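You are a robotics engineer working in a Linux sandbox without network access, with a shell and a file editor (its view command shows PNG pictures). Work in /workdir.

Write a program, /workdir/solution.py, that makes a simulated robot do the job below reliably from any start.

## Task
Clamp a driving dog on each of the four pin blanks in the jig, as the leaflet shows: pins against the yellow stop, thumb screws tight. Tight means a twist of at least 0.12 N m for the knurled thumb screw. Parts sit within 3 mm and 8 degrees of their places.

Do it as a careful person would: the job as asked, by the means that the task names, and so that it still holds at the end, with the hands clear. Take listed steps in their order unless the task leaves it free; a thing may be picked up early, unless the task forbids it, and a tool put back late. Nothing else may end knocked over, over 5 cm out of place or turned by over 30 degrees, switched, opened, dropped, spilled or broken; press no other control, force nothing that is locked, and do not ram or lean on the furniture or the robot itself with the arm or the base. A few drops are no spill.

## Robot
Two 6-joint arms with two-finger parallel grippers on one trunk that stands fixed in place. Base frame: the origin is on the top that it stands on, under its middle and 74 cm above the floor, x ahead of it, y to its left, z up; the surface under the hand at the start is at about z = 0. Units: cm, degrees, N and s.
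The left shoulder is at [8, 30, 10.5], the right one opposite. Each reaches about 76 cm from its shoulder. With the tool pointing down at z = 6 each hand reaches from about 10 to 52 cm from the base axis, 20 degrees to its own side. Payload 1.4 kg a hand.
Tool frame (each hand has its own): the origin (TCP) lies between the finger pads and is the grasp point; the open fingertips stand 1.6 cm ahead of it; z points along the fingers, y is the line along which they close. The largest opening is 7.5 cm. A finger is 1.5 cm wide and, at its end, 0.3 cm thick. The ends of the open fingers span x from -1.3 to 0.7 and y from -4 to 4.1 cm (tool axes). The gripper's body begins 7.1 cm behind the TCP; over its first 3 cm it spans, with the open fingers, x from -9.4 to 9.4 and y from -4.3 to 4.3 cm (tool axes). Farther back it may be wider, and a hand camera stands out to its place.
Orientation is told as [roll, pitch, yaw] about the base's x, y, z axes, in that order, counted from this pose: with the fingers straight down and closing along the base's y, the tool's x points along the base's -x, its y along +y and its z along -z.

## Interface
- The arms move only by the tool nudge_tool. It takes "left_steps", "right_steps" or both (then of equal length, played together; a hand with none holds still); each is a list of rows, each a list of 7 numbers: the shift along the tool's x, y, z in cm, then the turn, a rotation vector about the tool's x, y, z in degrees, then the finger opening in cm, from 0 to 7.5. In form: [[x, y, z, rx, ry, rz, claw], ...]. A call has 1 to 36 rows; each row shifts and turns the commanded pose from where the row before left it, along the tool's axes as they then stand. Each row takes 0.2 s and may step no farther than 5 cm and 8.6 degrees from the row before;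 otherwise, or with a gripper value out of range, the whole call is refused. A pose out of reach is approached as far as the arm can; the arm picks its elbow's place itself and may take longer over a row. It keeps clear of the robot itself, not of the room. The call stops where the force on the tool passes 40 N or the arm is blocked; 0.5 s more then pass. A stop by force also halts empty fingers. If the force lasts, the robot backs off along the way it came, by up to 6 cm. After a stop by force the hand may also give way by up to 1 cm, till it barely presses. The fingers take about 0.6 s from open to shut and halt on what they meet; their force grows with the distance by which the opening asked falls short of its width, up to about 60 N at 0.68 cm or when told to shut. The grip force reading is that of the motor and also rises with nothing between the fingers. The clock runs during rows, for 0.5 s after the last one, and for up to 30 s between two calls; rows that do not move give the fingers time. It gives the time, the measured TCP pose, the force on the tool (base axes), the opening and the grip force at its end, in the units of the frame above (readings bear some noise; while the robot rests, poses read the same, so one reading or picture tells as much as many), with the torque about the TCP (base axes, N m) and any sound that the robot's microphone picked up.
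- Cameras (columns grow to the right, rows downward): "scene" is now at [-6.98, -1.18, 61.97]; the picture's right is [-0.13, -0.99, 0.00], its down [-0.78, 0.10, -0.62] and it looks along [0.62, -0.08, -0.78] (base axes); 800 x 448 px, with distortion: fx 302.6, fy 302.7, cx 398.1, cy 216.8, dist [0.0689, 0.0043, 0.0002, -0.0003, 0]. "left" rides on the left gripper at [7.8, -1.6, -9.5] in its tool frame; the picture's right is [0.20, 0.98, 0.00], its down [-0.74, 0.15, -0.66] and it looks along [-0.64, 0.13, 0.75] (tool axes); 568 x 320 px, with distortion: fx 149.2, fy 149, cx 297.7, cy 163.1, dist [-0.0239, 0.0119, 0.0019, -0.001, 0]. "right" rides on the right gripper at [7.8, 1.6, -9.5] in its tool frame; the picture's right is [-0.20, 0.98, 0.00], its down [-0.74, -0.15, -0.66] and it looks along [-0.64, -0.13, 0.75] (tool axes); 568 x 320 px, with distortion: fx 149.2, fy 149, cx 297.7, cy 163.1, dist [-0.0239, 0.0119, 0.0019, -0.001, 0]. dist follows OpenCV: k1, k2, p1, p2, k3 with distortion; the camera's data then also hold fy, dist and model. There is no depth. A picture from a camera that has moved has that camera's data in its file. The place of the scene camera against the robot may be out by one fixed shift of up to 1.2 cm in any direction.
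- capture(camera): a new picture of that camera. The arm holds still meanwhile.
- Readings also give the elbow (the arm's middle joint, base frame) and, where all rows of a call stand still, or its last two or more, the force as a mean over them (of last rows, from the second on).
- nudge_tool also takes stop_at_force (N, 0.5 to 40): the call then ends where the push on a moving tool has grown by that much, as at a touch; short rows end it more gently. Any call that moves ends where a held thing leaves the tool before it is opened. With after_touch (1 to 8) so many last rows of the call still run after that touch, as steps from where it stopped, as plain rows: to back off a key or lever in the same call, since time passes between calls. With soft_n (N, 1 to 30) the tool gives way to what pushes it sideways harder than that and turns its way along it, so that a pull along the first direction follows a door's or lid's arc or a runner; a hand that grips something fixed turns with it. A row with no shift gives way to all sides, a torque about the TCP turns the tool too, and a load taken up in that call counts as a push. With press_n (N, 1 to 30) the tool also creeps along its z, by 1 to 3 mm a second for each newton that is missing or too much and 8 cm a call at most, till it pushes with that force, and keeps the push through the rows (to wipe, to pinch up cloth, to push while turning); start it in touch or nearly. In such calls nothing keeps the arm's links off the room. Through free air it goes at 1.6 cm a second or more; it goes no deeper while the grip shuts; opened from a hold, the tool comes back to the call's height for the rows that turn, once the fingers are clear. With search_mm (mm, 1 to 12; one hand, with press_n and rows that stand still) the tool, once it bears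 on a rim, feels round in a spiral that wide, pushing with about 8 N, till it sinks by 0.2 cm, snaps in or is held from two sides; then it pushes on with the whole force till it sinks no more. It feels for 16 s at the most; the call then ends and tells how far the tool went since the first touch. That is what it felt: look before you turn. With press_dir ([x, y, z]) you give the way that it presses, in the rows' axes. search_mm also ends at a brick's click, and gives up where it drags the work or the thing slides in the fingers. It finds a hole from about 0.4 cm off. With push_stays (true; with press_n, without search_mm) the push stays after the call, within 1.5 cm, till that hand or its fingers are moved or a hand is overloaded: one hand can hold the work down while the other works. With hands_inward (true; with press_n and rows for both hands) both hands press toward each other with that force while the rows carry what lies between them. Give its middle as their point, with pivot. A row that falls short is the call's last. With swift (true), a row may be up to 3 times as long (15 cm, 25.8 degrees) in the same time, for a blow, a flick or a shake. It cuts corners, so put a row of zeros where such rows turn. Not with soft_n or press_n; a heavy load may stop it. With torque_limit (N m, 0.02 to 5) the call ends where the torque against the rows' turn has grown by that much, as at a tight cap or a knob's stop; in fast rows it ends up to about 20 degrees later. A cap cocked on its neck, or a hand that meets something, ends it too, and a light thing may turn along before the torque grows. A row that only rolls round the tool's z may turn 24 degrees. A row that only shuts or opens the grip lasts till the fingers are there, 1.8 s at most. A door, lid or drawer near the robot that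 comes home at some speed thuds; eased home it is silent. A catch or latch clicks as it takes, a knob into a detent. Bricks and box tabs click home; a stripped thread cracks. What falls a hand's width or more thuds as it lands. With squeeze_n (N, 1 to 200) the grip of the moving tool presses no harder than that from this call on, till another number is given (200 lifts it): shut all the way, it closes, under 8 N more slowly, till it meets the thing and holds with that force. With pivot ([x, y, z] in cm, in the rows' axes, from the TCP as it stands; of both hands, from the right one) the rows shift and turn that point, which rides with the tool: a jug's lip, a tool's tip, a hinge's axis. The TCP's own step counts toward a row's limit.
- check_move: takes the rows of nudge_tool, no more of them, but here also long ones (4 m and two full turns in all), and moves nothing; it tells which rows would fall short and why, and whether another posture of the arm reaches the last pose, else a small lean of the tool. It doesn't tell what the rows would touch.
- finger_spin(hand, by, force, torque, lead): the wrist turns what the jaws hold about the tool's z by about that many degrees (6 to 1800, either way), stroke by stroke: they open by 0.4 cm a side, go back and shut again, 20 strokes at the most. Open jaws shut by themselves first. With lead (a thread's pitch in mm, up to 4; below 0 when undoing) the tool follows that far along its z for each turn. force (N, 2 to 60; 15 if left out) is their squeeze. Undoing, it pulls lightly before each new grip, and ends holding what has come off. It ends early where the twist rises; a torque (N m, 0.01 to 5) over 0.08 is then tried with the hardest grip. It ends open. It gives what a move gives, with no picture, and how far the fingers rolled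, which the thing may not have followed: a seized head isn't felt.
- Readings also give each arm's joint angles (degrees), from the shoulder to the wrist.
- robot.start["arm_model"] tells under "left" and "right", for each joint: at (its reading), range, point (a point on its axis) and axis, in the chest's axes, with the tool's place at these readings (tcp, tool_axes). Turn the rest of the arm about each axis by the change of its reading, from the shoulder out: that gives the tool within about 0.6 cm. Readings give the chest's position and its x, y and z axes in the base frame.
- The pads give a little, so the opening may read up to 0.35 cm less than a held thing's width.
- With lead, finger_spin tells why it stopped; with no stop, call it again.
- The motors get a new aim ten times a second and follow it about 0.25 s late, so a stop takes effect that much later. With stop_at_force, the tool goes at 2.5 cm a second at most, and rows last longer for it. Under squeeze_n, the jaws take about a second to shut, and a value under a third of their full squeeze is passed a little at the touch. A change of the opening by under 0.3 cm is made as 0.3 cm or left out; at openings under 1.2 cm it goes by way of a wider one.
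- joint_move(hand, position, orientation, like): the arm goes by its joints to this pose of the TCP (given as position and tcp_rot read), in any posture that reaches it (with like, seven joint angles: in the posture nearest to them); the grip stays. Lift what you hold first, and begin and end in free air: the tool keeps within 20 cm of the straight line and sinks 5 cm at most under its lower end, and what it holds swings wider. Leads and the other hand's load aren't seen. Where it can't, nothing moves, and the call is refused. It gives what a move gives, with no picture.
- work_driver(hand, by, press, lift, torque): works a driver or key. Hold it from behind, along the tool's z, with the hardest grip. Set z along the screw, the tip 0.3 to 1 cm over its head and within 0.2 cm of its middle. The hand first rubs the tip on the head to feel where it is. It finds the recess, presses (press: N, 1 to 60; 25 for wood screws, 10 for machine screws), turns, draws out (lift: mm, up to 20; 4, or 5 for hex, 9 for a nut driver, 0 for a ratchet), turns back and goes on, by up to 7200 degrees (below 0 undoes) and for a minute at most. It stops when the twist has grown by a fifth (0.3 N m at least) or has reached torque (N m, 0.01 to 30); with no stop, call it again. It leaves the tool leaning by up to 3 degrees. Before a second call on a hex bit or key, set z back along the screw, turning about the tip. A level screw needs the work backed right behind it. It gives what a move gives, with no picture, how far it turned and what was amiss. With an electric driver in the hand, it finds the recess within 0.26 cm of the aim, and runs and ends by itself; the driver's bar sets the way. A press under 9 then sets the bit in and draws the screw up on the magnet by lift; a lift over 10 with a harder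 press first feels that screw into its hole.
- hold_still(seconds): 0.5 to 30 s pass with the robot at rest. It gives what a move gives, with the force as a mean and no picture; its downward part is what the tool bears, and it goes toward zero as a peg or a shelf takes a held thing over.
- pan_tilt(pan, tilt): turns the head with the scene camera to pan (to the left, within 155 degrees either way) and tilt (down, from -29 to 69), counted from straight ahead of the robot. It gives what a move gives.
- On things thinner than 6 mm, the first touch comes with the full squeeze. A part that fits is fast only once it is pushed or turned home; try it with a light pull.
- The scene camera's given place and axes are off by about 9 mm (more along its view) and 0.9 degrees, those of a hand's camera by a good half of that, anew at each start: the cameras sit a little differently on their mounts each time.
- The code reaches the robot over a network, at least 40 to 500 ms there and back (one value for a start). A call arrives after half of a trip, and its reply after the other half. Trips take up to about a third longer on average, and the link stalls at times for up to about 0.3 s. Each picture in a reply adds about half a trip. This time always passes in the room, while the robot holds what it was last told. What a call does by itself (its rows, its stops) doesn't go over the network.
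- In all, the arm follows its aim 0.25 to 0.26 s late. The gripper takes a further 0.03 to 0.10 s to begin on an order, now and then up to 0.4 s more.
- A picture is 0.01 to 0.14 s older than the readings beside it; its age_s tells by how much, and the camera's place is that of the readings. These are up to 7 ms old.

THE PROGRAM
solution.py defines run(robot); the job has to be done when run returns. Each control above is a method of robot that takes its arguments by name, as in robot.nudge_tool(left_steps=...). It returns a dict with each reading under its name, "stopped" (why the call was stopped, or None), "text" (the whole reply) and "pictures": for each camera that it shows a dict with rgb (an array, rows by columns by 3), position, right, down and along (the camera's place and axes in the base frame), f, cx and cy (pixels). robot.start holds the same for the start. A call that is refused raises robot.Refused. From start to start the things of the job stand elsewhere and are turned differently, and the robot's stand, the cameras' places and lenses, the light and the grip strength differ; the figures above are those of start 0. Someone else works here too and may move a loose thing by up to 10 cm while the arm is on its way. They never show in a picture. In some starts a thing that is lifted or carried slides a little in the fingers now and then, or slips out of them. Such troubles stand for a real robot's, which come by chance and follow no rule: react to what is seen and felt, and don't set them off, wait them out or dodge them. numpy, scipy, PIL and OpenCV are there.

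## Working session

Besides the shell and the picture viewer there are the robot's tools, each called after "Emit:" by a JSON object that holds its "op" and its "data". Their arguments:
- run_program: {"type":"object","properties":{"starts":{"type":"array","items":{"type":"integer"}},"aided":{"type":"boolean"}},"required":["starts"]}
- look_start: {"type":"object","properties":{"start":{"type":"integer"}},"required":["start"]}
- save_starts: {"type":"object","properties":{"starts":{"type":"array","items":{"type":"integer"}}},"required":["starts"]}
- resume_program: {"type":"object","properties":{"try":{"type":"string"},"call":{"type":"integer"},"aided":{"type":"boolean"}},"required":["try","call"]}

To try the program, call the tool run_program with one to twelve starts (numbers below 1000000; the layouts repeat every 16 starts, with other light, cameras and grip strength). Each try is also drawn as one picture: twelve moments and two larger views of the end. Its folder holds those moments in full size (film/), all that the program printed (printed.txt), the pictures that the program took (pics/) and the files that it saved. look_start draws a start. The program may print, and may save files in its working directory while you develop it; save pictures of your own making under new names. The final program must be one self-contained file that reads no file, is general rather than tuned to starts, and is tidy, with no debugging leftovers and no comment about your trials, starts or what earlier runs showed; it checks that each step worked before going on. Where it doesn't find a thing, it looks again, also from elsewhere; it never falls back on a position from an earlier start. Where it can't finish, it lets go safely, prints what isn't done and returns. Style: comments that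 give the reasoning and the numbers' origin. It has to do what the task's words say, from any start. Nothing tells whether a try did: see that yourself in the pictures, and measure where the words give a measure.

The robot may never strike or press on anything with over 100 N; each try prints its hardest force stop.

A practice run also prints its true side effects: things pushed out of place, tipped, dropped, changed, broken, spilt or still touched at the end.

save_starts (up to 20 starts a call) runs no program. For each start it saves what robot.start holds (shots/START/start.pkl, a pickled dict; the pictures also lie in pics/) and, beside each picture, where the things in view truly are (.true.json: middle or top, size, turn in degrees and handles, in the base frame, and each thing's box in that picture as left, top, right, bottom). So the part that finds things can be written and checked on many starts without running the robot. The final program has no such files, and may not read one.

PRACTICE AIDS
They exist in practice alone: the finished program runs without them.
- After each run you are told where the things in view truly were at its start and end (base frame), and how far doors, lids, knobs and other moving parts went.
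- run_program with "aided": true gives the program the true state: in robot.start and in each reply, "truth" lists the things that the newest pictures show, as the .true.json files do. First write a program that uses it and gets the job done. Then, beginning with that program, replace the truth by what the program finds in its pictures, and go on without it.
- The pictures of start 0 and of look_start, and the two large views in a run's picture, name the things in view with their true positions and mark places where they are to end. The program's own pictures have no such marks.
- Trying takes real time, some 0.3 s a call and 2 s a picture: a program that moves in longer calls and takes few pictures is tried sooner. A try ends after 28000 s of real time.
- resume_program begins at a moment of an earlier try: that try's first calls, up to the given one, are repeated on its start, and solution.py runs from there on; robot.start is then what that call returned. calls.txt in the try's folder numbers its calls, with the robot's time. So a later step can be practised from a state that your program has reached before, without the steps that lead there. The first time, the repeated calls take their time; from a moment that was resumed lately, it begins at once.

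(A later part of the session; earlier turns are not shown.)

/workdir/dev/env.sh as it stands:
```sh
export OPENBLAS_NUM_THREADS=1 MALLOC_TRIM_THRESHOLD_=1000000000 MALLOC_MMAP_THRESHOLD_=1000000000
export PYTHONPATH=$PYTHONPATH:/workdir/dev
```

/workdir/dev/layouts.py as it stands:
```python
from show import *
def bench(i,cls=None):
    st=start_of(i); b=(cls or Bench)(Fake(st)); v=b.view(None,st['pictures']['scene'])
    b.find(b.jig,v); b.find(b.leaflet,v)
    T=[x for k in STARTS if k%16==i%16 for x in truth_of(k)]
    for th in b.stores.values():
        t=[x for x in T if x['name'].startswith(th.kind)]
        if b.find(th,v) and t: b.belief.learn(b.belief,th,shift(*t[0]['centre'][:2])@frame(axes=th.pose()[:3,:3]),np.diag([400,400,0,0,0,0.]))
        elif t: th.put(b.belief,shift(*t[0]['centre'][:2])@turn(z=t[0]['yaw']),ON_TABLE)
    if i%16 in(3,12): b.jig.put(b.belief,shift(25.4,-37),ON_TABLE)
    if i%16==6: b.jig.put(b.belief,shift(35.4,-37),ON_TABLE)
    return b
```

```bash
cd /workdir && cat src/m_job.py
```

```text
# ----------------------------------------------------------------------------------- the job

# Where each part is let go at a station: the dog seated; the pin in the V blocks, 4 mm short of
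# its dog; the screw on the start of the thread, which lies 7.7 mm down in the boss.
THREAD_DEPTH = .77
ON_THREAD = shift(z=BOSS_TOP + SHANK - THREAD_DEPTH)
TARGETS = {'dog': shift(0, 0, AXIS_HEIGHT), 'pin': shift(-1.1 - PIN_HALF, 0, AXIS_HEIGHT),
           'screw': shift(0, 0, AXIS_HEIGHT) @ ON_THREAD}
SCREWED_HOME = AXIS_HEIGHT + PIN_RADIUS + SHANK  # the head's height with the tip on the pin
PITCH, SWING_STEP = .1, 8  # cm a turn; degrees a row
SETTLED = (.04, .04, .02, 1.5, 1, 1.5)  # a dog's play in its hole and between its cheeks


class Job(Handler):
    def __init__(self, robot):
        super().__init__(robot)
        self.fitted = {kind: {} for kind in STORES}  # the part at each station
        self.done = {kind: set() for kind in STORES}  # the stations at which it passed its check
        self.errand, self.drawn, self.failures = None, False, 0

    def whim(self, shape):
        """Random costs that grow with each failure, so that a retry goes another way."""
        return self.failures * self.dice.uniform(0, 2, shape)

    def costs(self, arm, options, turns, place, path, skip=()):
        """The cost of each grip with a part at a place, and the turn that goes with it."""
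        cost = np.zeros((len(options), len(turns)))
        for opening in {option[2] for option in options}:
            chosen = [k for k, option in enumerate(options) if option[2] == opening]
            holds = np.array([options[k][0] for k in chosen])
            cost[chosen] = grasp_costs(Room(self, arm, opening, skip, alone=True), place, turns, holds, path)
        return cost.min(1), cost.argmin(1)

    def takes(self, part, options):
        """For each arm, the cost of lifting a part with each grip, and the twin that goes with it."""
        lifted = shift(z=LIFTS[part.kind]) @ part.pose()
        return [self.costs(arm, options, twins(part.kind), part.pose(), [lifted], [part]) for arm in self.arms]

    def open_places(self, kind):
        return [self.jig.pose() @ shift(y=y) @ TARGETS[kind] for y in STATIONS if y not in self.fitted[kind]]

    def gives(self, kind, options, places):
        """For each place and each arm, the cost of putting a part in with each grip."""
        return np.array([[self.costs(arm, options, twins(kind), place, place @ self.way_in(kind, place))
                          for arm in self.arms] for place in places])

    def plan(self, parts):
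        """Pairs parts with the open stations; returns a grasp and a station for the first pair."""
        kind = parts[0].kind
        stations = [y for y in STATIONS if y not in self.fitted[kind]]
        options = grips(kind, parts[0].parent is self.belief)
        takes = np.array([self.takes(part, options) for part in parts])
        gives = self.gives(kind, options, self.open_places(kind))
        total = takes[:, None, :, 0] + gives[None, :, :, 0] + [option[3] for option in options]
        total += self.whim(total.shape)
        least = np.minimum(total.min((2, 3)), 99)
        # Hard stations come first, while there is room, and hard parts last, when there is room.
        i, j = min(zip(*linear_sum_assignment(least)),
                   key=lambda p: least[p] + takes[p[0], :, 0].min() - 2 * min(gives[p[1], :, 0].min(), 20))
        if least[i, j] == 99:
            return None
        side, k = np.unravel_index(total[i, j].argmin(), total.shape[2:])
        return Grasp(self.arms[side], parts[i], options[k], twins(kind)[int(takes[i, side, 1, k])][0]), stations[j]

    def place(self, grasp, station):
        """Puts the held part in at a station."""
        part, kind = grasp.part, grasp.part.kind
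        seat = shift(y=station) @ TARGETS[kind]
        if kind == 'dog':
            self.insert(grasp, self.jig, seat, RAIL_TOP + TAIL - AXIS_HEIGHT)
            spread = SETTLED
        elif kind == 'pin':
            self.lay(grasp, self.jig, seat)
            seat, spread = self.lying(part, station)
        else:
            self.insert(grasp, self.fitted['dog'][station], ON_THREAD, THREAD_DEPTH)
            spread = (.07, .07, .08, 1.5, 1.5, 0)
        self.fitted[kind][station] = part
        # A black screw over the dark jig may not show; the grip that turns it will feel it.
        if not self.let_go(grasp, self.jig, seat, spread) and kind != 'screw':
            raise Missing(part)

    def lying(self, pin, station):
        """The pin as it will lie in the V blocks once it is let go."""
        along = min((inv(self.jig.pose()) @ pin.pose())[0, 3], STOP_FACE - PIN_HALF)
        return shift(along, station, AXIS_HEIGHT), (.2, .01, .01, 0, .05, .05)

    def sliding_grasp(self, arms, pin):
        """The best hold for pushing a pin on, and the stroke for which the V blocks leave it room."""
        leans = np.arange(-50, 51, 10)
        # The holds are shallow, since a finger is narrowest at its end.
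        holds, extra = np.array([DOWNWARD @ turn(y=lean) @ shift(.1, 0, -1.2) for lean in leans]), (leans / 35) ** 2
        turns = [(shift(x - pin.local()[0, 3]) @ twin, cost)
                 for x in np.arange(-9, -6.5, .25) for twin, cost in twins('pin')]
        for stroke, spare in ((2.4, .3), (1.6, .3), (1.2, .15)):
            for arm in arms:
                room = Room(self, arm, 2.3, [pin], alone=True)
                cost = extra[:, None] + sum(grasp_costs(room, pin.pose() @ shift(x), turns, holds, spare=spare)
                                            for x in (0, stroke))
                k, j = np.unravel_index((cost + self.whim(cost.shape)).argmin(), cost.shape)
                if np.isfinite(cost[k, j]):
                    return Grasp(arm, pin, (holds[k], 2 * PIN_RADIUS, 2.3), turns[j][0]), stroke
        raise Trouble('there is no room to slide the pin')

    def nearest_first(self, part):
        return sorted(self.arms, key=lambda arm: norm((arm.pose() - part.pose())[:3, 3]))

    def push_home(self, station):
        """Slides a pin through its dog, in strokes, till it is seen against the stop.

        The last stroke aims up to 2 cm too far, which the soft wrist turns into a push of 4 N.
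        The fingers open with that push still on, so that they cannot draw the pin back.
        """
        pin, short = self.fitted['pin'][station], np.inf
        for _ in range(6):
            # Its ends are seen to 1.5 mm or so, but a stroke that began within 6 mm leaves no doubt.
            began, short = short, self.short_of_stop(pin)
            if short < (.15 if began > .6 else .4):
                pin.nominal = shift(short) @ pin.nominal
                return
            grasp, stroke = self.sliding_grasp(self.nearest_first(pin), pin)
            arm = grasp.arm
            self.reach(grasp)
            # Pressed into the Vs it would jam, so the hold is light and the stroke rises a little.
            start = pin.pose() @ grasp.hold
            end = frame(self.jig.pose()[:3, :3] @ (stroke, 0, .12)) @ start
            self.clasp(grasp, 9)
            arm.move(arm.solve(line(start, end, 9)), hold=2, free=False)
            self.let_go(grasp, self.jig, *self.lying(pin, station))
        raise Trouble('the pin does not reach the stop')

    @staticmethod
    def short_of_stop(pin):
        return STOP_FACE - PIN_HALF - pin.local()[0, 3]

    def turning_grasp(self, arms, screw):
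        """The hold that lets a hand swing farthest round a screw, and the turns along that swing."""
        turns = [(turn(z=-yaw), 0) for yaw in range(0, 720, SWING_STEP)]  # clockwise from above, twice round
        leans = np.arange(-45, 46, 5)
        holds = np.array([DOWNWARD @ turn(y=lean) @ shift(.1, 0, -1.1) for lean in leans])
        low = screw.pose() @ shift(z=SCREWED_HOME - screw.local()[2, 3])
        best = 0, None
        for arm in arms:
            room = Room(self, arm, 3.6, [screw], alone=True)
            fine = np.isfinite(grasp_costs(room, low, turns, holds, [shift(z=1) @ low], .3, 2))
            postures = arm.solve(low @ np.array([t for t, _ in turns]) @ holds[:, None])
            # Near a stretched elbow, or past a joint's limit, a small turn needs a large move.
            fine[:, 1:] &= abs(np.diff(postures, axis=1)).max(2) < 11
            for hold, lean, row in zip(holds, leans, fine):
                run = 0
                for k, clear in enumerate(row):
                    run = (run + 1) * clear
                    worth = min(run, 25) / (1 + ((lean + 5) / 30) ** 2) + self.whim(())
                    if run > 3 and worth > best[0]:
                        best = worth, (arm, hold, np.array([t for t, _ in turns[k + 1 - run:k + 1]]))
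            if best[0] > 8:
                break
        if not best[1]:
            raise Trouble('there is no room to turn the screw')
        arm, hold, swing = best[1]
        spare = max(len(swing) - 25, 0) // 2
        swing = swing[spare:spare + 25]
        return Grasp(arm, screw, (hold, 2 * HEAD_RADIUS, 3.6), swing[0]), swing @ hold

    def stroke(self, grasp, swing):
        """Turns a screw through one swing and comes back. Returns the twist felt, or inf at a stop."""
        arm = grasp.arm
        sinking = np.array([shift(z=-PITCH * k * SWING_STEP / 360) for k in range(len(swing))])
        path = arm.solve(grasp.part.pose() @ sinking @ swing)
        self.squeeze(grasp, 30)
        try:
            arm.glide(path[1:], 1.15, free=False, torque_limit=.22)
            twist = arm.twist
        except Stopped as stop:
            if 'torque' not in str(stop) and 'held thing' not in str(stop):
                raise
            twist = np.inf
        arm.open(grasp.opening)
        arm.glide(path[norm(path - arm.angles()).argmin()::-1], 1.15)
        return twist

    def tighten(self, station):
        """Turns a screw, stroke by stroke, till it is down on the pin and twice turns hard.

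        The pads pass on 0.013 N m for each newton of squeeze, so 30 N gives up to 0.4 N m. The
        running thread takes under 0.05 N m; a stroke ends at 0.22, nearly twice what is asked for.
        """
        screw, pin = self.fitted['screw'][station], self.fitted['pin'][station]
        grasp, swing = self.turning_grasp(self.nearest_first(screw), screw)
        arm = grasp.arm
        self.reach(grasp)
        pin.loosen((.1, 0, 0, 0, 0, 0))
        self.see_part(self.look(arm), pin, (.5, 0, 0, 0, 0, 0))
        if self.short_of_stop(pin) > .25:
            self.done['pin'].discard(station)
            raise Trouble('a pin has come away from the stop')
        twists, firm = [], 0
        for _ in range(int(12 * 360 / SWING_STEP / len(swing))):  # it takes six turns
            twists.append(self.stroke(grasp, swing))
            sunk = min(PITCH * len(swing) * SWING_STEP / 360, max(screw.local()[2, 3] - SCREWED_HOME, 0))
            screw.nominal = shift(z=-sunk * (twists[-1] < np.inf)) @ screw.nominal
            screw.loosen((0, 0, .07, 0, 0, 0))
            self.see_part(self.look(arm), screw)
            idle = min(*twists, abs(arm.twist) + .1)
            firm = firm + 1 if twists[-1] > idle + .18 else 0
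            if firm == 2:
                break
        arm.straight(arm.behind(arm.pose()))
        self.see_part(self.look(arm), screw)
        if firm < 2 or screw.local()[2, 3] > SCREWED_HOME + .2:
            raise Trouble('the screw is not tight on its pin')

    def draw_closer(self):
        """Drags the pin rest toward the nearer arm and turns its pins that way.

        3 cm and 20 degrees stay well within the 5 cm and 30 degrees that count as out of place.
        """
        rest = self.stores['pin']
        arm = min(self.arms, key=lambda arm: norm(arm.chain.base - rest.pose()[:3, 3]))
        x, y = unit(apply(inv(rest.pose()), arm.chain.base)[:2])
        drag = shift(3 * x, 3 * y) @ turn(z=np.clip(np.degrees(np.arctan(-x / y)), -20, 20))
        leans = np.arange(-60, 61, 10)
        holds = np.array([DOWNWARD @ turn(y=lean) @ shift(.1, 0, -.9) for lean in leans])
        # It is held by the top of a rail, high enough to clear the crosspieces.
        turns = [(shift(along, side * 4.215, 2) @ turn(z=yaw), 0)
                 for along in (-6.3, -4.2, -2.1, 0, 2.1, 4.2, 6.3) for side in (-1, 1) for yaw in (0, 180)]
        room = Room(self, arm, 3, [rest], alone=True)
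        cost = (leans[:, None] / 35) ** 2 + sum(
            grasp_costs(room, place, turns, holds, spare=.8) for place in (rest.pose(), rest.pose() @ drag))
        k, j = np.unravel_index(cost.argmin(), cost.shape)
        if not np.isfinite(cost[k, j]):
            raise Trouble('the pin rest is out of reach')
        grasp = Grasp(arm, rest, (holds[k], 1.57, 3), turns[j][0])
        self.reach(grasp)
        goal, self.drawn = rest.pose() @ drag, True
        self.squeeze(grasp, 35)
        arm.straight(goal @ grasp.hold, .15, free=False)
        arm.relax()
        self.let_go(grasp, self.belief, rest.local() @ drag, ON_TABLE / 2)

    def errand_for(self, kind):
        parts = [part for part in self.parts[kind] if part.parent is self.stores[kind]]
        errand = parts and self.plan(parts)
        if errand is None and kind == 'pin' and not self.drawn:
            self.draw_closer()
            errand = self.plan(parts)
        return errand

    def fetch(self, kind):
        errand = self.errand_for(kind)
        if not errand:
            raise Trouble(f'no arm can bring a {kind} to an open station')
        self.errand = errand
        self.take(errand[0])

    def fit_next(self, kind):
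        """Does what is left to do for one part: fetching it, placing it, driving it home."""
        if self.fitted[kind].keys() == self.done[kind]:
            if not any(arm.held for arm in self.arms):
                self.fetch(kind)
            self.place(*self.errand)
        station = min(self.fitted[kind].keys() - self.done[kind])
        if kind == 'pin':
            self.push_home(station)
        if kind == 'screw':
            self.tighten(station)
        self.done[kind].add(station)
```

```bash
cd /workdir && cat src/m_loose.py src/n_run.py
```

```text
# ------------------------------------------------------------------------ parts that have fallen

def all_round(rest, count, span=360):
    return [turn(z=yaw) @ rest for yaw in np.arange(count) * span / count]


def grid(reach, spacing):
    return np.insert(patch(-reach, reach, -reach, reach, spacing), 2, 0, 1)


# How a part comes to rest on a level surface: a dog on its rim and tail, on its face or with its
# tail in a hole; a screw on its side or on its head.
ON_RIM, ON_FACE = shift(z=1.72) @ turn(x=71), shift(z=.69) @ turn(y=90)
ON_SIDE, ON_HEAD = shift(z=HEAD_RADIUS) @ turn(x=90), shift(z=HEAD_HALF) @ turn(x=180)
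RESTS = {'dog': all_round(ON_RIM, 15) + all_round(ON_FACE, 12) + all_round(shift(z=2.5), 6, 180),
         'screw': all_round(ON_SIDE, 12) + [ON_HEAD], 'pin': all_round(shift(z=PIN_RADIUS), 24, 180)}
ASTRAY = {'dog': (.5, .5, .5, 12, 12, 12), 'screw': (.5, .5, .5, 12, 12, 12), 'pin': (.7, .7, .7, 5, 5, 5)}
FLAT = np.array([.5, .5, .03, 1, 1, 10])  # in the base's axes: a part that lies flat can only slide and turn
# How a part is laid down so that it can be taken the right way up. A screw that is tipped from
# its head by more than 58 degrees falls onto its side.
LAID = {'dog': [ON_RIM, ON_FACE], 'screw': [ON_SIDE, shift(z=1.3) @ turn(x=108), ON_HEAD], 'pin': RESTS['pin'][:1]}
STORE_DEPTHS = {'dog': 2.4, 'screw': 1.3}  # how deep a part stands in its block


class Finder(Job):
    """Finds a part that has fallen, and gets it into a pose from which it can be fitted."""

    def level(self, kind, pose):
        """The height of the highest thing under a part's body."""
        tops, balls = [0], PART_BALLS[kind]
        for thing in (self.jig, *self.stores.values()):
            local = apply(inv(thing.pose()) @ pose, balls[balls[:, 2] == 0, :3])
            for middle, half, _ in thing.shape.bounds:
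                size = abs(middle[:3, :3]) @ half
                if (abs(local - middle[:3, 3]) < size)[:, :2].all(1).any():
                    tops.append(middle[2, 3] + size[2])
        return max(tops)

    def settled(self, kind, pose):
        """The nearest pose in which a part lies flat on what is under it, and the spread about that."""
        rest = min(RESTS[kind], key=lambda rest: angle(rest[2, :3], pose[2, :3]))[2]
        pose = pose @ turn(*unit(np.cross(rest[:3], pose[2, :3])) * angle(rest[:3], pose[2, :3]))
        pose[2, 3] = rest[3] + self.level(kind, pose)
        return pose, steps_in(pose, FLAT)

    def guesses(self, view, part, point):
        """The poses about a point at which a lost part fits one picture best."""
        tiles = point * (1, 1, 0) + grid(16, 4)
        tiles = tiles[(norm(tiles - point) < 17) & view.framed(apply(inv(view.eye.pose()), tiles))]
        starts = [frame(tile + UP * self.level(part.kind, frame(tile) @ rest)) @ rest
                  for tile in tiles for rest in RESTS[part.kind]]
        poses = []
        for fit in view.trawl(part, self.belief, starts, grid(2, .2), ASTRAY[part.kind], 50):
            pose = view.eye.pose() @ fit.pose
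            if fit.quality > FOUND and all(norm((pose - other)[:3] @ (1, 0, 1, 1)) > .5 for other in poses):
                poses.append(pose)
        return poses[:12]

    def support(self, views, part, pose, spread):
        """Each picture's count of edges for a part near a pose, beyond chance, and the pose they agree on."""
        for _ in range(2):  # the second round judges the pose that the first has found
            with self.belief.trial(part):
                part.put(self.belief, pose, spread)
                merits = np.zeros(len(views))
                for k, view in enumerate(views):
                    fit = view.fit([part])
                    merits[k] = (fit.quality - STILL_THERE) * fit.count
                    if merits[k] > 0:
                        view.accept(part, fit)
                pose = part.pose()
        balls = PART_BALLS[part.kind]
        sunk = (apply(pose, balls[:, :3])[:, 2] < .2 * balls[:, 3] - .2).any()
        return merits * (not sunk), pose

    def reseat(self, part, pose):
        """Tells whether a part is in its place at an open station after all, and if so enters it there."""
        kind, local = part.kind, inv(self.jig.pose()) @ pose
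        axis = 2 if kind == 'screw' else 0
        for y in set(STATIONS) - self.fitted[kind].keys():
            # A pin may be any way along, and a screw any way down its thread.
            miss = (local - shift(y=y) @ TARGETS[kind])[:3, 3] * (kind != 'pin', 1, .4 if kind == 'screw' else 1)
            if norm(miss) < .35 and abs(local[axis, axis]) > .98 and (kind == 'pin' or local[2, 2] > .98):
                self.fitted[kind][y] = part
                part.put(self.jig, local, NUDGED / 2)
                if kind == 'pin':
                    part.put(self.jig, *self.lying(part, y))
        return part.known()

    def hunt(self, part):
        """Looks for a lost part about its last place, till three pictures agree on where it lies."""
        kind, hint = part.kind, part.nominal[:3, 3] * (1, 1, 0) + UP
        seats = [self.stores[kind].pose() @ place for place in PLACES[kind]] + self.open_places(kind)
        views, poses, point = [], [], hint
        for _ in range(5):
            for view in self.close_views(part, point, 2):
                self.see_home(view, self.belief)
                view.shelve(part)
                views = [view, *views[:5]]
                poses += self.guesses(view, part, point)
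            judged = sorted((self.support(views, part, pose, ASTRAY[kind]) for pose in poses + seats),
                            key=lambda pair: (norm(pair[1][:3, 3] - hint) / 4) ** 2 - pair[0].sum())
            (merits, pose), poses = judged[0], [pose for _, pose in judged[:10]]
            if (merits > 5).sum() > 2 and merits.sum() > 24:
                if not self.reseat(part, pose):
                    # The pictures tell height and tilt poorly, so it is taken to lie flat if that fits too.
                    flat, spread = self.settled(kind, pose)
                    lying, flat = self.support(views, part, flat, spread)
                    part.put(self.belief, *(flat, spread / 2) if lying.sum() > .75 * merits.sum() else (pose, NUDGED))
                return
            promising = merits.sum() > 8 and norm(pose[:3, 3] - point) > .5
            point = pose[:3, 3] if promising else apply(frame(hint) @ turn(z=self.dice.uniform(0, 360)), (15, 0, 0))
        part.put(None, frame(hint), 0)
        raise Trouble(f'the {kind} that was lost is not found')

    def free_spots(self, part):
        """Bare spots amid the things and the arms, where there is sure to be table; the nearest first."""
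        stands = [self.jig, *self.stores.values()]
        corners = [thing.pose()[:3, 3] for thing in stands] + [arm.chain.base for arm in self.arms]
        spots = self.dice.dirichlet([.4] * len(corners), 300) @ corners * (1, 1, 0)
        free = np.min([norm((spots - arm.chain.base)[:, :2]) - 14 for arm in self.arms], 0)
        for thing in self.things:
            if thing.known() and thing is not part:
                middle, half, _ = thing.shape.hull
                outside = abs(apply(inv(thing.pose() @ middle), spots)) - half
                free = np.minimum(free, norm(np.maximum(outside, 0)))
        needed = min(norm(PART_BALLS[part.kind][:, :3]).max() + 3, np.sort(free)[-6])
        return sorted(spots[free >= needed], key=lambda spot: norm(spot - part.pose()[:3, 3]))[::3][:8]

    def own_seat(self, part):
        return PLACES[part.kind][self.parts[part.kind].index(part)]

    def stopover(self, part):
        """A grasp on a loose part, and a home and seat for it from which it can then be fitted.

        Best is its store, where a dog may face any way and so lets the hand lean as it likes.
        Else the part is laid on the table, where it can be taken anew.
        """
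        kind, options, store = part.kind, grips(part.kind, True), self.stores[part.kind]
        extra = np.array([option[3] for option in options])
        takes, turns = np.array(self.takes(part, options)).transpose(1, 0, 2)

        def grasp(side, k):
            return Grasp(self.arms[side], part, options[k], twins(kind)[int(turns[side, k])][0])

        seats = [self.own_seat(part) @ turn(z=yaw) for yaw in range(0, 180, 20 if kind == 'dog' else 180)]
        stows = self.gives(kind, options, store.pose() @ seats)[:, :, 0] + extra
        total = takes + stows + self.whim(stows.shape)
        if np.isfinite(total.min()):
            j, side, k = np.unravel_index(total.argmin(), total.shape)
            return grasp(side, k), store, seats[j]
        onward = np.r_[self.gives(kind, options, self.open_places(kind))[:, :, 0] + extra, stows].min(0)
        takes, least, best = takes + extra / 9, np.inf, None
        for spot in self.free_spots(part):
            for seat in [frame(spot) @ pose for rest in LAID[kind] for pose in all_round(rest, 8)]:
                there = np.full(takes.shape, np.inf)
                for side, arm in enumerate(self.arms):
                    # Only the best few grips on either leg are worth trying there.
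                    chosen = np.r_[np.argsort(takes[side])[:25], np.argsort(onward[side])[:60]]
                    there[side, chosen] = self.costs(arm, [options[k] for k in chosen], twins(kind), seat,
                                                     [shift(z=LIFTS[kind]) @ seat], [part])[0]
                cost = (takes + there).min() + min((there + onward).min(), 50) + self.dice.uniform()
                if cost < least:
                    least, best = cost, (grasp(*np.unravel_index((takes + there).argmin(), takes.shape)), self.belief, seat)
            if least < 25:
                break
        if not best:
            raise Trouble(f'the {kind} lies where no hand gets at it')
        return best

    def leave(self, grasp, home, seat):
        """Puts the held part on the table or into its store, and lets go."""
        part, flat = grasp.part, home is self.belief
        if flat or part.kind == 'pin':
            self.lay(grasp, home, seat)
        else:
            self.insert(grasp, home, seat, STORE_DEPTHS[part.kind])
        if not self.let_go(grasp, home, *self.settled(part.kind, seat) if flat else (seat, IN_STORE[part.kind])):
            raise Missing(part)

    def errand_for(self, kind):
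        """A loose part comes first, as it may lie in the way of the others."""
        for part in self.parts[kind] * 3:
            if part.parent is self.belief:
                errand = self.plan([part])
                if errand:
                    return errand
                grasp, home, seat = self.stopover(part)
                self.errand = grasp, None
                self.take(grasp)
                self.leave(grasp, home, seat)
        return super().errand_for(kind)

    def fit_next(self, kind):
        for part in self.parts[kind]:
            if not part.known():
                self.hunt(part)
        super().fit_next(kind)


# ------------------------------------------------------------------------ when a step fails

class Supervisor(Finder):
    """Works through the leaflet's steps and mends what goes wrong."""

    def station_of(self, part):
        return next((y for y, fitted in self.fitted[part.kind].items() if fitted is part), None)

    def lose(self, part):
        """Strikes a part off wherever it was. Its last place is kept as a hint."""
        station = self.station_of(part)
        self.fitted[part.kind].pop(station, None)
        self.done[part.kind].discard(station)
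        part.put(None, part.pose(), 0)

    def back_off(self, arm):
        """Gets a hand out of the work: upward with a part that it carries, else open and backward."""
        part = arm.held
        if part and self.station_of(part) is not None:  # a pin that was being slid stays in its dog
            part.put(self.jig, *self.lying(part, self.station_of(part)))
        elif part and arm.width < EMPTY:
            self.lose(part)
        elif part:
            if self.room(arm).clearance(arm.angles()[None])[0] < 1:
                arm.lift(LIFTS[part.kind])
            return
        arm.open(arm.claw or max(arm.width + 1.1, 2.3))
        if self.room(arm).clearance(arm.angles()[None], 3)[0] < 2:
            arm.straight(arm.behind(arm.pose()))

    def put_back(self, grasp):
        """Returns the held part to its store or, failing that, sets it down where it is."""
        arm, part = grasp.arm, grasp.part
        with suppress(Trouble):
            self.leave(grasp, self.stores[part.kind], self.own_seat(part))
        self.back_off(arm)
        if arm.held:
            self.set_down(arm)
            self.back_off(arm)

    def set_down(self, arm):
        """Lowers a held part to whatever lies under it, and lets go."""
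        path = arm.solve(line(arm.pose(), shift(z=-arm.pose()[2, 3]) @ arm.pose(), 100))
        free = np.cumprod((arm.margin(path) > 0) & (self.room(arm).clearance(np.nan_to_num(path)) > .1))
        if free.any():
            arm.glide(path[:free.sum()], .3, free=False)
        self.lose(arm.held)
        arm.open(arm.width + 1.1)

    def recover(self, trouble):
        for arm in self.arms:
            with suppress(Stopped):  # one arm may be hemmed in till the other has drawn back
                self.back_off(arm)
            arm.loosen(.3)
        thing = getattr(trouble, 'thing', None)
        if thing and thing.kind not in STORES:
            self.seek([thing])
        elif thing:  # one sighting of so small a part may be chance
            sightings = (self.see_part(view, thing, NUDGED) for view in self.close_views(thing, thing.pose()[:3, 3], 3))
            if len(list(islice(filter(None, sightings), 2))) < 2:
                self.lose(thing)
        if any(arm.held for arm in self.arms):
            grasp, station = self.errand
            if self.failures > 1 or station is None:  # a fresh grasp may do better
                self.put_back(grasp)

    def work(self):
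        self.survey()
        trouble = None
        for _ in range(50):  # twelve parts, and room for retries
            kinds = [kind for kind in STORES if len(self.done[kind]) < len(STATIONS)]
            if not kinds or self.failures > 9:
                break
            try:
                if trouble:
                    self.recover(trouble)
                self.fit_next(kinds[0])
                trouble, self.failures = None, 0
            except (Trouble, self.robot.Refused, np.linalg.LinAlgError) as error:
                print(f'Trouble with a {kinds[0]}: {error}')
                trouble, self.failures = error, self.failures + 1

    def finish(self):
        """Leaves the hands empty and clear of the work."""
        for arm in self.arms:
            with suppress(Trouble):
                self.back_off(arm)
                if arm.held:
                    self.put_back(self.errand[0])
            with suppress(Trouble):
                if arm.held:
                    self.set_down(arm)
                self.back_off(arm)
                self.park(arm, self.heart() + np.outer((0, 12, 24), UP), np.full(3, 12))


def run(robot):
    job = Supervisor(robot)
    try:
        job.work()
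    except Trouble as trouble:
        print(f'Cannot begin: {trouble}')
    job.finish()
    steps = {'dog': 'dogs seated', 'pin': 'pins against the stop', 'screw': 'screws tight'}
    counts = ', '.join(f'{len(job.done[kind])} of {len(STATIONS)} {text}' for kind, text in steps.items())
    print('Done:' if all(len(done) == len(STATIONS) for done in job.done.values()) else 'NOT done; only', counts)
```

```bash
cd /workdir && . dev/env.sh && python dev/build.py dev/dbg.py dev/x8.py && cat dev/dry2.py && cat dev/x8.py && cat dev/build.py
```

```text
"""dry run on made-up layouts"""
import dry as D, layouts
from dry import *
STANDS={'A':(35.4,-17,0),'C':(25.4,-37,0),'D':(35.4,-37,0),'B':(43,-5.4,-90),'E':(25.4,-17,0),'F':(45.4,-17,0),'G':(35.4,3,0),'H':(35.4,-27,0),'I':(43,5.4,90),'J':(35.4,17,0),'K':(25.4,-27,0),'L':(45.4,-37,0),'M':(43,-15.4,-90),'N':(25.4,3,0),'O':(35.4,-7,0)}
def made(name):
    s,seed=name[0],int(name[1:]); rng=np.random.default_rng(seed*100+ord(s))
    st=start_of({'A':1,'C':3,'D':6,'B':0,'M':0}.get(s,0)); b=Supervisor(Fake(st))
    x,y,a=STANDS[s]; J=shift(x,y)@turn(z=a); b.jig.put(b.belief,J,ON_TABLE)
    R={'dog':(0.5,4.8,-31,-24,25),'pin':(-9.5,-.5,27.5,44.6,35),'screw':(-18.5,-9.5,-28,-22,30)}
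    if s in 'BIM': R['pin']=(-19,-8,30,32.5,35); R['screw']=(-22,-19,-21,-13,30)
    if s in 'CDKL': R['pin']=(-6,-1,27.5,31,30)
    if s=='A': R['pin']=(-9.5,-.5,36,44.6,35)
    placed=[b.jig]
    def hit(t):
        m,h,_=t.shape.hull; P=apply(t.pose()@m,np.insert(patch(-h[0],h[0],-h[1],h[1],.5),2,0,1))
        for o in placed:
            m2,h2,_=o.shape.hull
            if (abs(apply(inv(o.pose()@m2),P))<h2+1)[:,:2].all(1).any(): return True
        return min(norm((P-c)[:,:2]).min()-r for c,r in [(b.arms[0].chain.base,7),(b.arms[1].chain.base,7),(np.zeros(3),7)])<0
    for k,(x0,x1,y0,y1,yw) in R.items():
        for n in range(300):
            g=n/100
            b.stores[k].put(b.belief,J@shift(rng.uniform(x0-g,x1+g),rng.uniform(y0-g,y1+g))@turn(z=-90+rng.uniform(-yw,yw)),ON_TABLE)
            if not hit(b.stores[k]): break
        placed.append(b.stores[k])
    for n in range(50):
        b.leaflet.put(b.belief,J@shift(rng.uniform(19,27),rng.uniform(-11,12))@turn(z=-90+rng.uniform(-12,12)),ON_TABLE)
        if not hit(b.leaflet) and min(Room(b,a,7.5).clearance(a.angles()[None])[0] for a in b.arms)>0: break
    else: b.leaflet.parent=None
    print(name,*[f'{t.kind[:3]} {t.pose()[:2,3].round()} {gap(np.eye(4),t.pose())[5]:.0f}' for t in b.stores.values()])
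    return b
if __name__=='__main__':
    for n in sys.argv[1:]:
        if n[0].isdigit(): D.bench=layouts.bench; D.dry(int(n))
        else: D.bench=lambda i,c:made(n); D.dry(1)
run=guarded(run)
import glob,sys
src=''.join(open(f).read() for f in sorted(glob.glob('/workdir/src/[a-y]_*.py')))
for f in sys.argv[1:]: src+='\n'+open(f).read()
open('/workdir/solution.py','w').write(src.rstrip()+'\n')
```

```bash
cd /workdir && . dev/env.sh && cd dev && cat dry.py && (nohup python dry2.py A1 A2 A3 B1 B2 B3 C1 C2 D1 D2 E1 F1 G1 H1 I1 J1 K1 L1 M1 N1 O1 > /tmp/dry_made.txt 2>&1 &)
```

```text
"""dry run: ideal joints, no pictures; tests the planning on the saved layouts"""
from layouts import *
class Ideal:
    class Refused(Exception): pass
    def __init__(s,st): s.start=st
def dry(i,kinds=('dog','pin','screw')):
    t0=time.time(); j=bench(i,Supervisor); LEAFS={}
    worst=[9,None]; rows=[0]; EXT=np.zeros(4); GAP=[99]
    def move(self,postures,**k):
        postures=np.array(postures); assert np.isfinite(postures).all()
        rows[0]+=len(postures)+4
        c=Room(j,self,self.width,[p for k in j.parts.values() for p in k if norm((p.pose()-self.pose())[:3,3])<8]).clearance(postures).min()
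        if c<worst[0]: worst[:]=round(c,2),[sys._getframe(k).f_code.co_name for k in (1,2,3,4)],self.side,postures[[0,-1]].round().tolist(),sum(map(len,j.done.values()))
        o=j.arms[self is j.arms[0]]; oc,orr=o.balls(o.angles(),o.hand(o.width)); g=apart(*self.balls(postures,self.hand(self.width)),oc[None],orr).min(); GAP[0]=min(GAP[0],g)
        if sys._getframe(2).f_code.co_name=='park': print(' P'+self.side[0],postures[-1][:3].round().astype(int),end='')
        EXT[:]=np.maximum(EXT,extent(*self.balls(postures,self.hand(self.width))).max(0)[::6])
        e=extent(*self.balls(postures,self.hand(self.width))).max(0)[18]
        if c<0 or (e>47.7 and i%16 in(0,2,14,15)): print('\n  !!',round(c,1),round(e,1),self.side,[sys._getframe(k).f_code.co_name for k in (1,2,3,4,5)],postures[[0,-1]].round().tolist())
        self.q=postures[-1]; self.twist=.1
        if self.claw==0 and not self.held:
            j.n+=1; self.twist=.5*(j.n>2)
        if self.held and self.held.kind=='pin' and len(postures)==9 and k.get('hold')==2: pass
    Arm.move=move; Arm.error=lambda s,l,w:np.zeros(6); Arm.relax=lambda s:None; Arm.trim=lambda s,*a,**k:0
    def op(s,w): s.held=None; s.width=s.claw=w
    def grip(s,f): s.width=j.w; s.claw=0; return j.w
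    Arm.open=op; Arm.grip=grip
    Job.look=lambda s,*a:None; Job.see_held=lambda s,*a,**k:True; Job.see_home=lambda s,*a:None; Job.spot=lambda s,*a,**k:True
    def reach(s,g): j.w=g.width; j.n=0; Handler.reach(s,g)
    Job.reach=reach
    def tg(s,arms,screw):
        r=TG(s,arms,screw); screw.nominal[2,3]=SCREWED_HOME; print(f' t{r[0].arm.side[0]}{len(r[1])}/{angle(r[1][0][:3,2],-UP):.0f}',end=''); return r
    def sg(s,*a):
        r=SG(s,*a); print(f' s{r[0].arm.side[0]}{r[1]:.1f}',end=''); return r
    def pl(s,parts):
        r=PL(s,parts)
        if not r: print(' NOPLAN',end=''); return r
        g,y=r; print(f' | {g.arm.side[0]}{STATIONS.index(y)} l{angle((g.part.pose()@g.hold)[:3,2],-UP):.0f}',end=''); return g,y
    Job.turning_grasp,Job.sliding_grasp,Job.plan=tg,sg,pl
    print('layout',i,'leaflet',j.leaflet.known())
    try:
        for kind in kinds:
            print('  ',kind,end='')
            while len(j.done[kind])<4: j.fit_next(kind)
            print()
        j.finish()
    except Trouble as e:
        import traceback; print('\n   TROUBLE',e,[f.name for f in traceback.extract_tb(e.__traceback__)])
    print('   ext +x+y-x-y',EXT.round(1),'worst',worst[0],worst[1][2:],'arm gap',round(GAP[0],1),'rows',rows[0],'time',round(time.time()-t0),flush=True)
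    return j
TG,SG,PL=Job.turning_grasp,Job.sliding_grasp,Job.plan
if __name__=='__main__':
    for i in sys.argv[1:]: dry(int(i))
```

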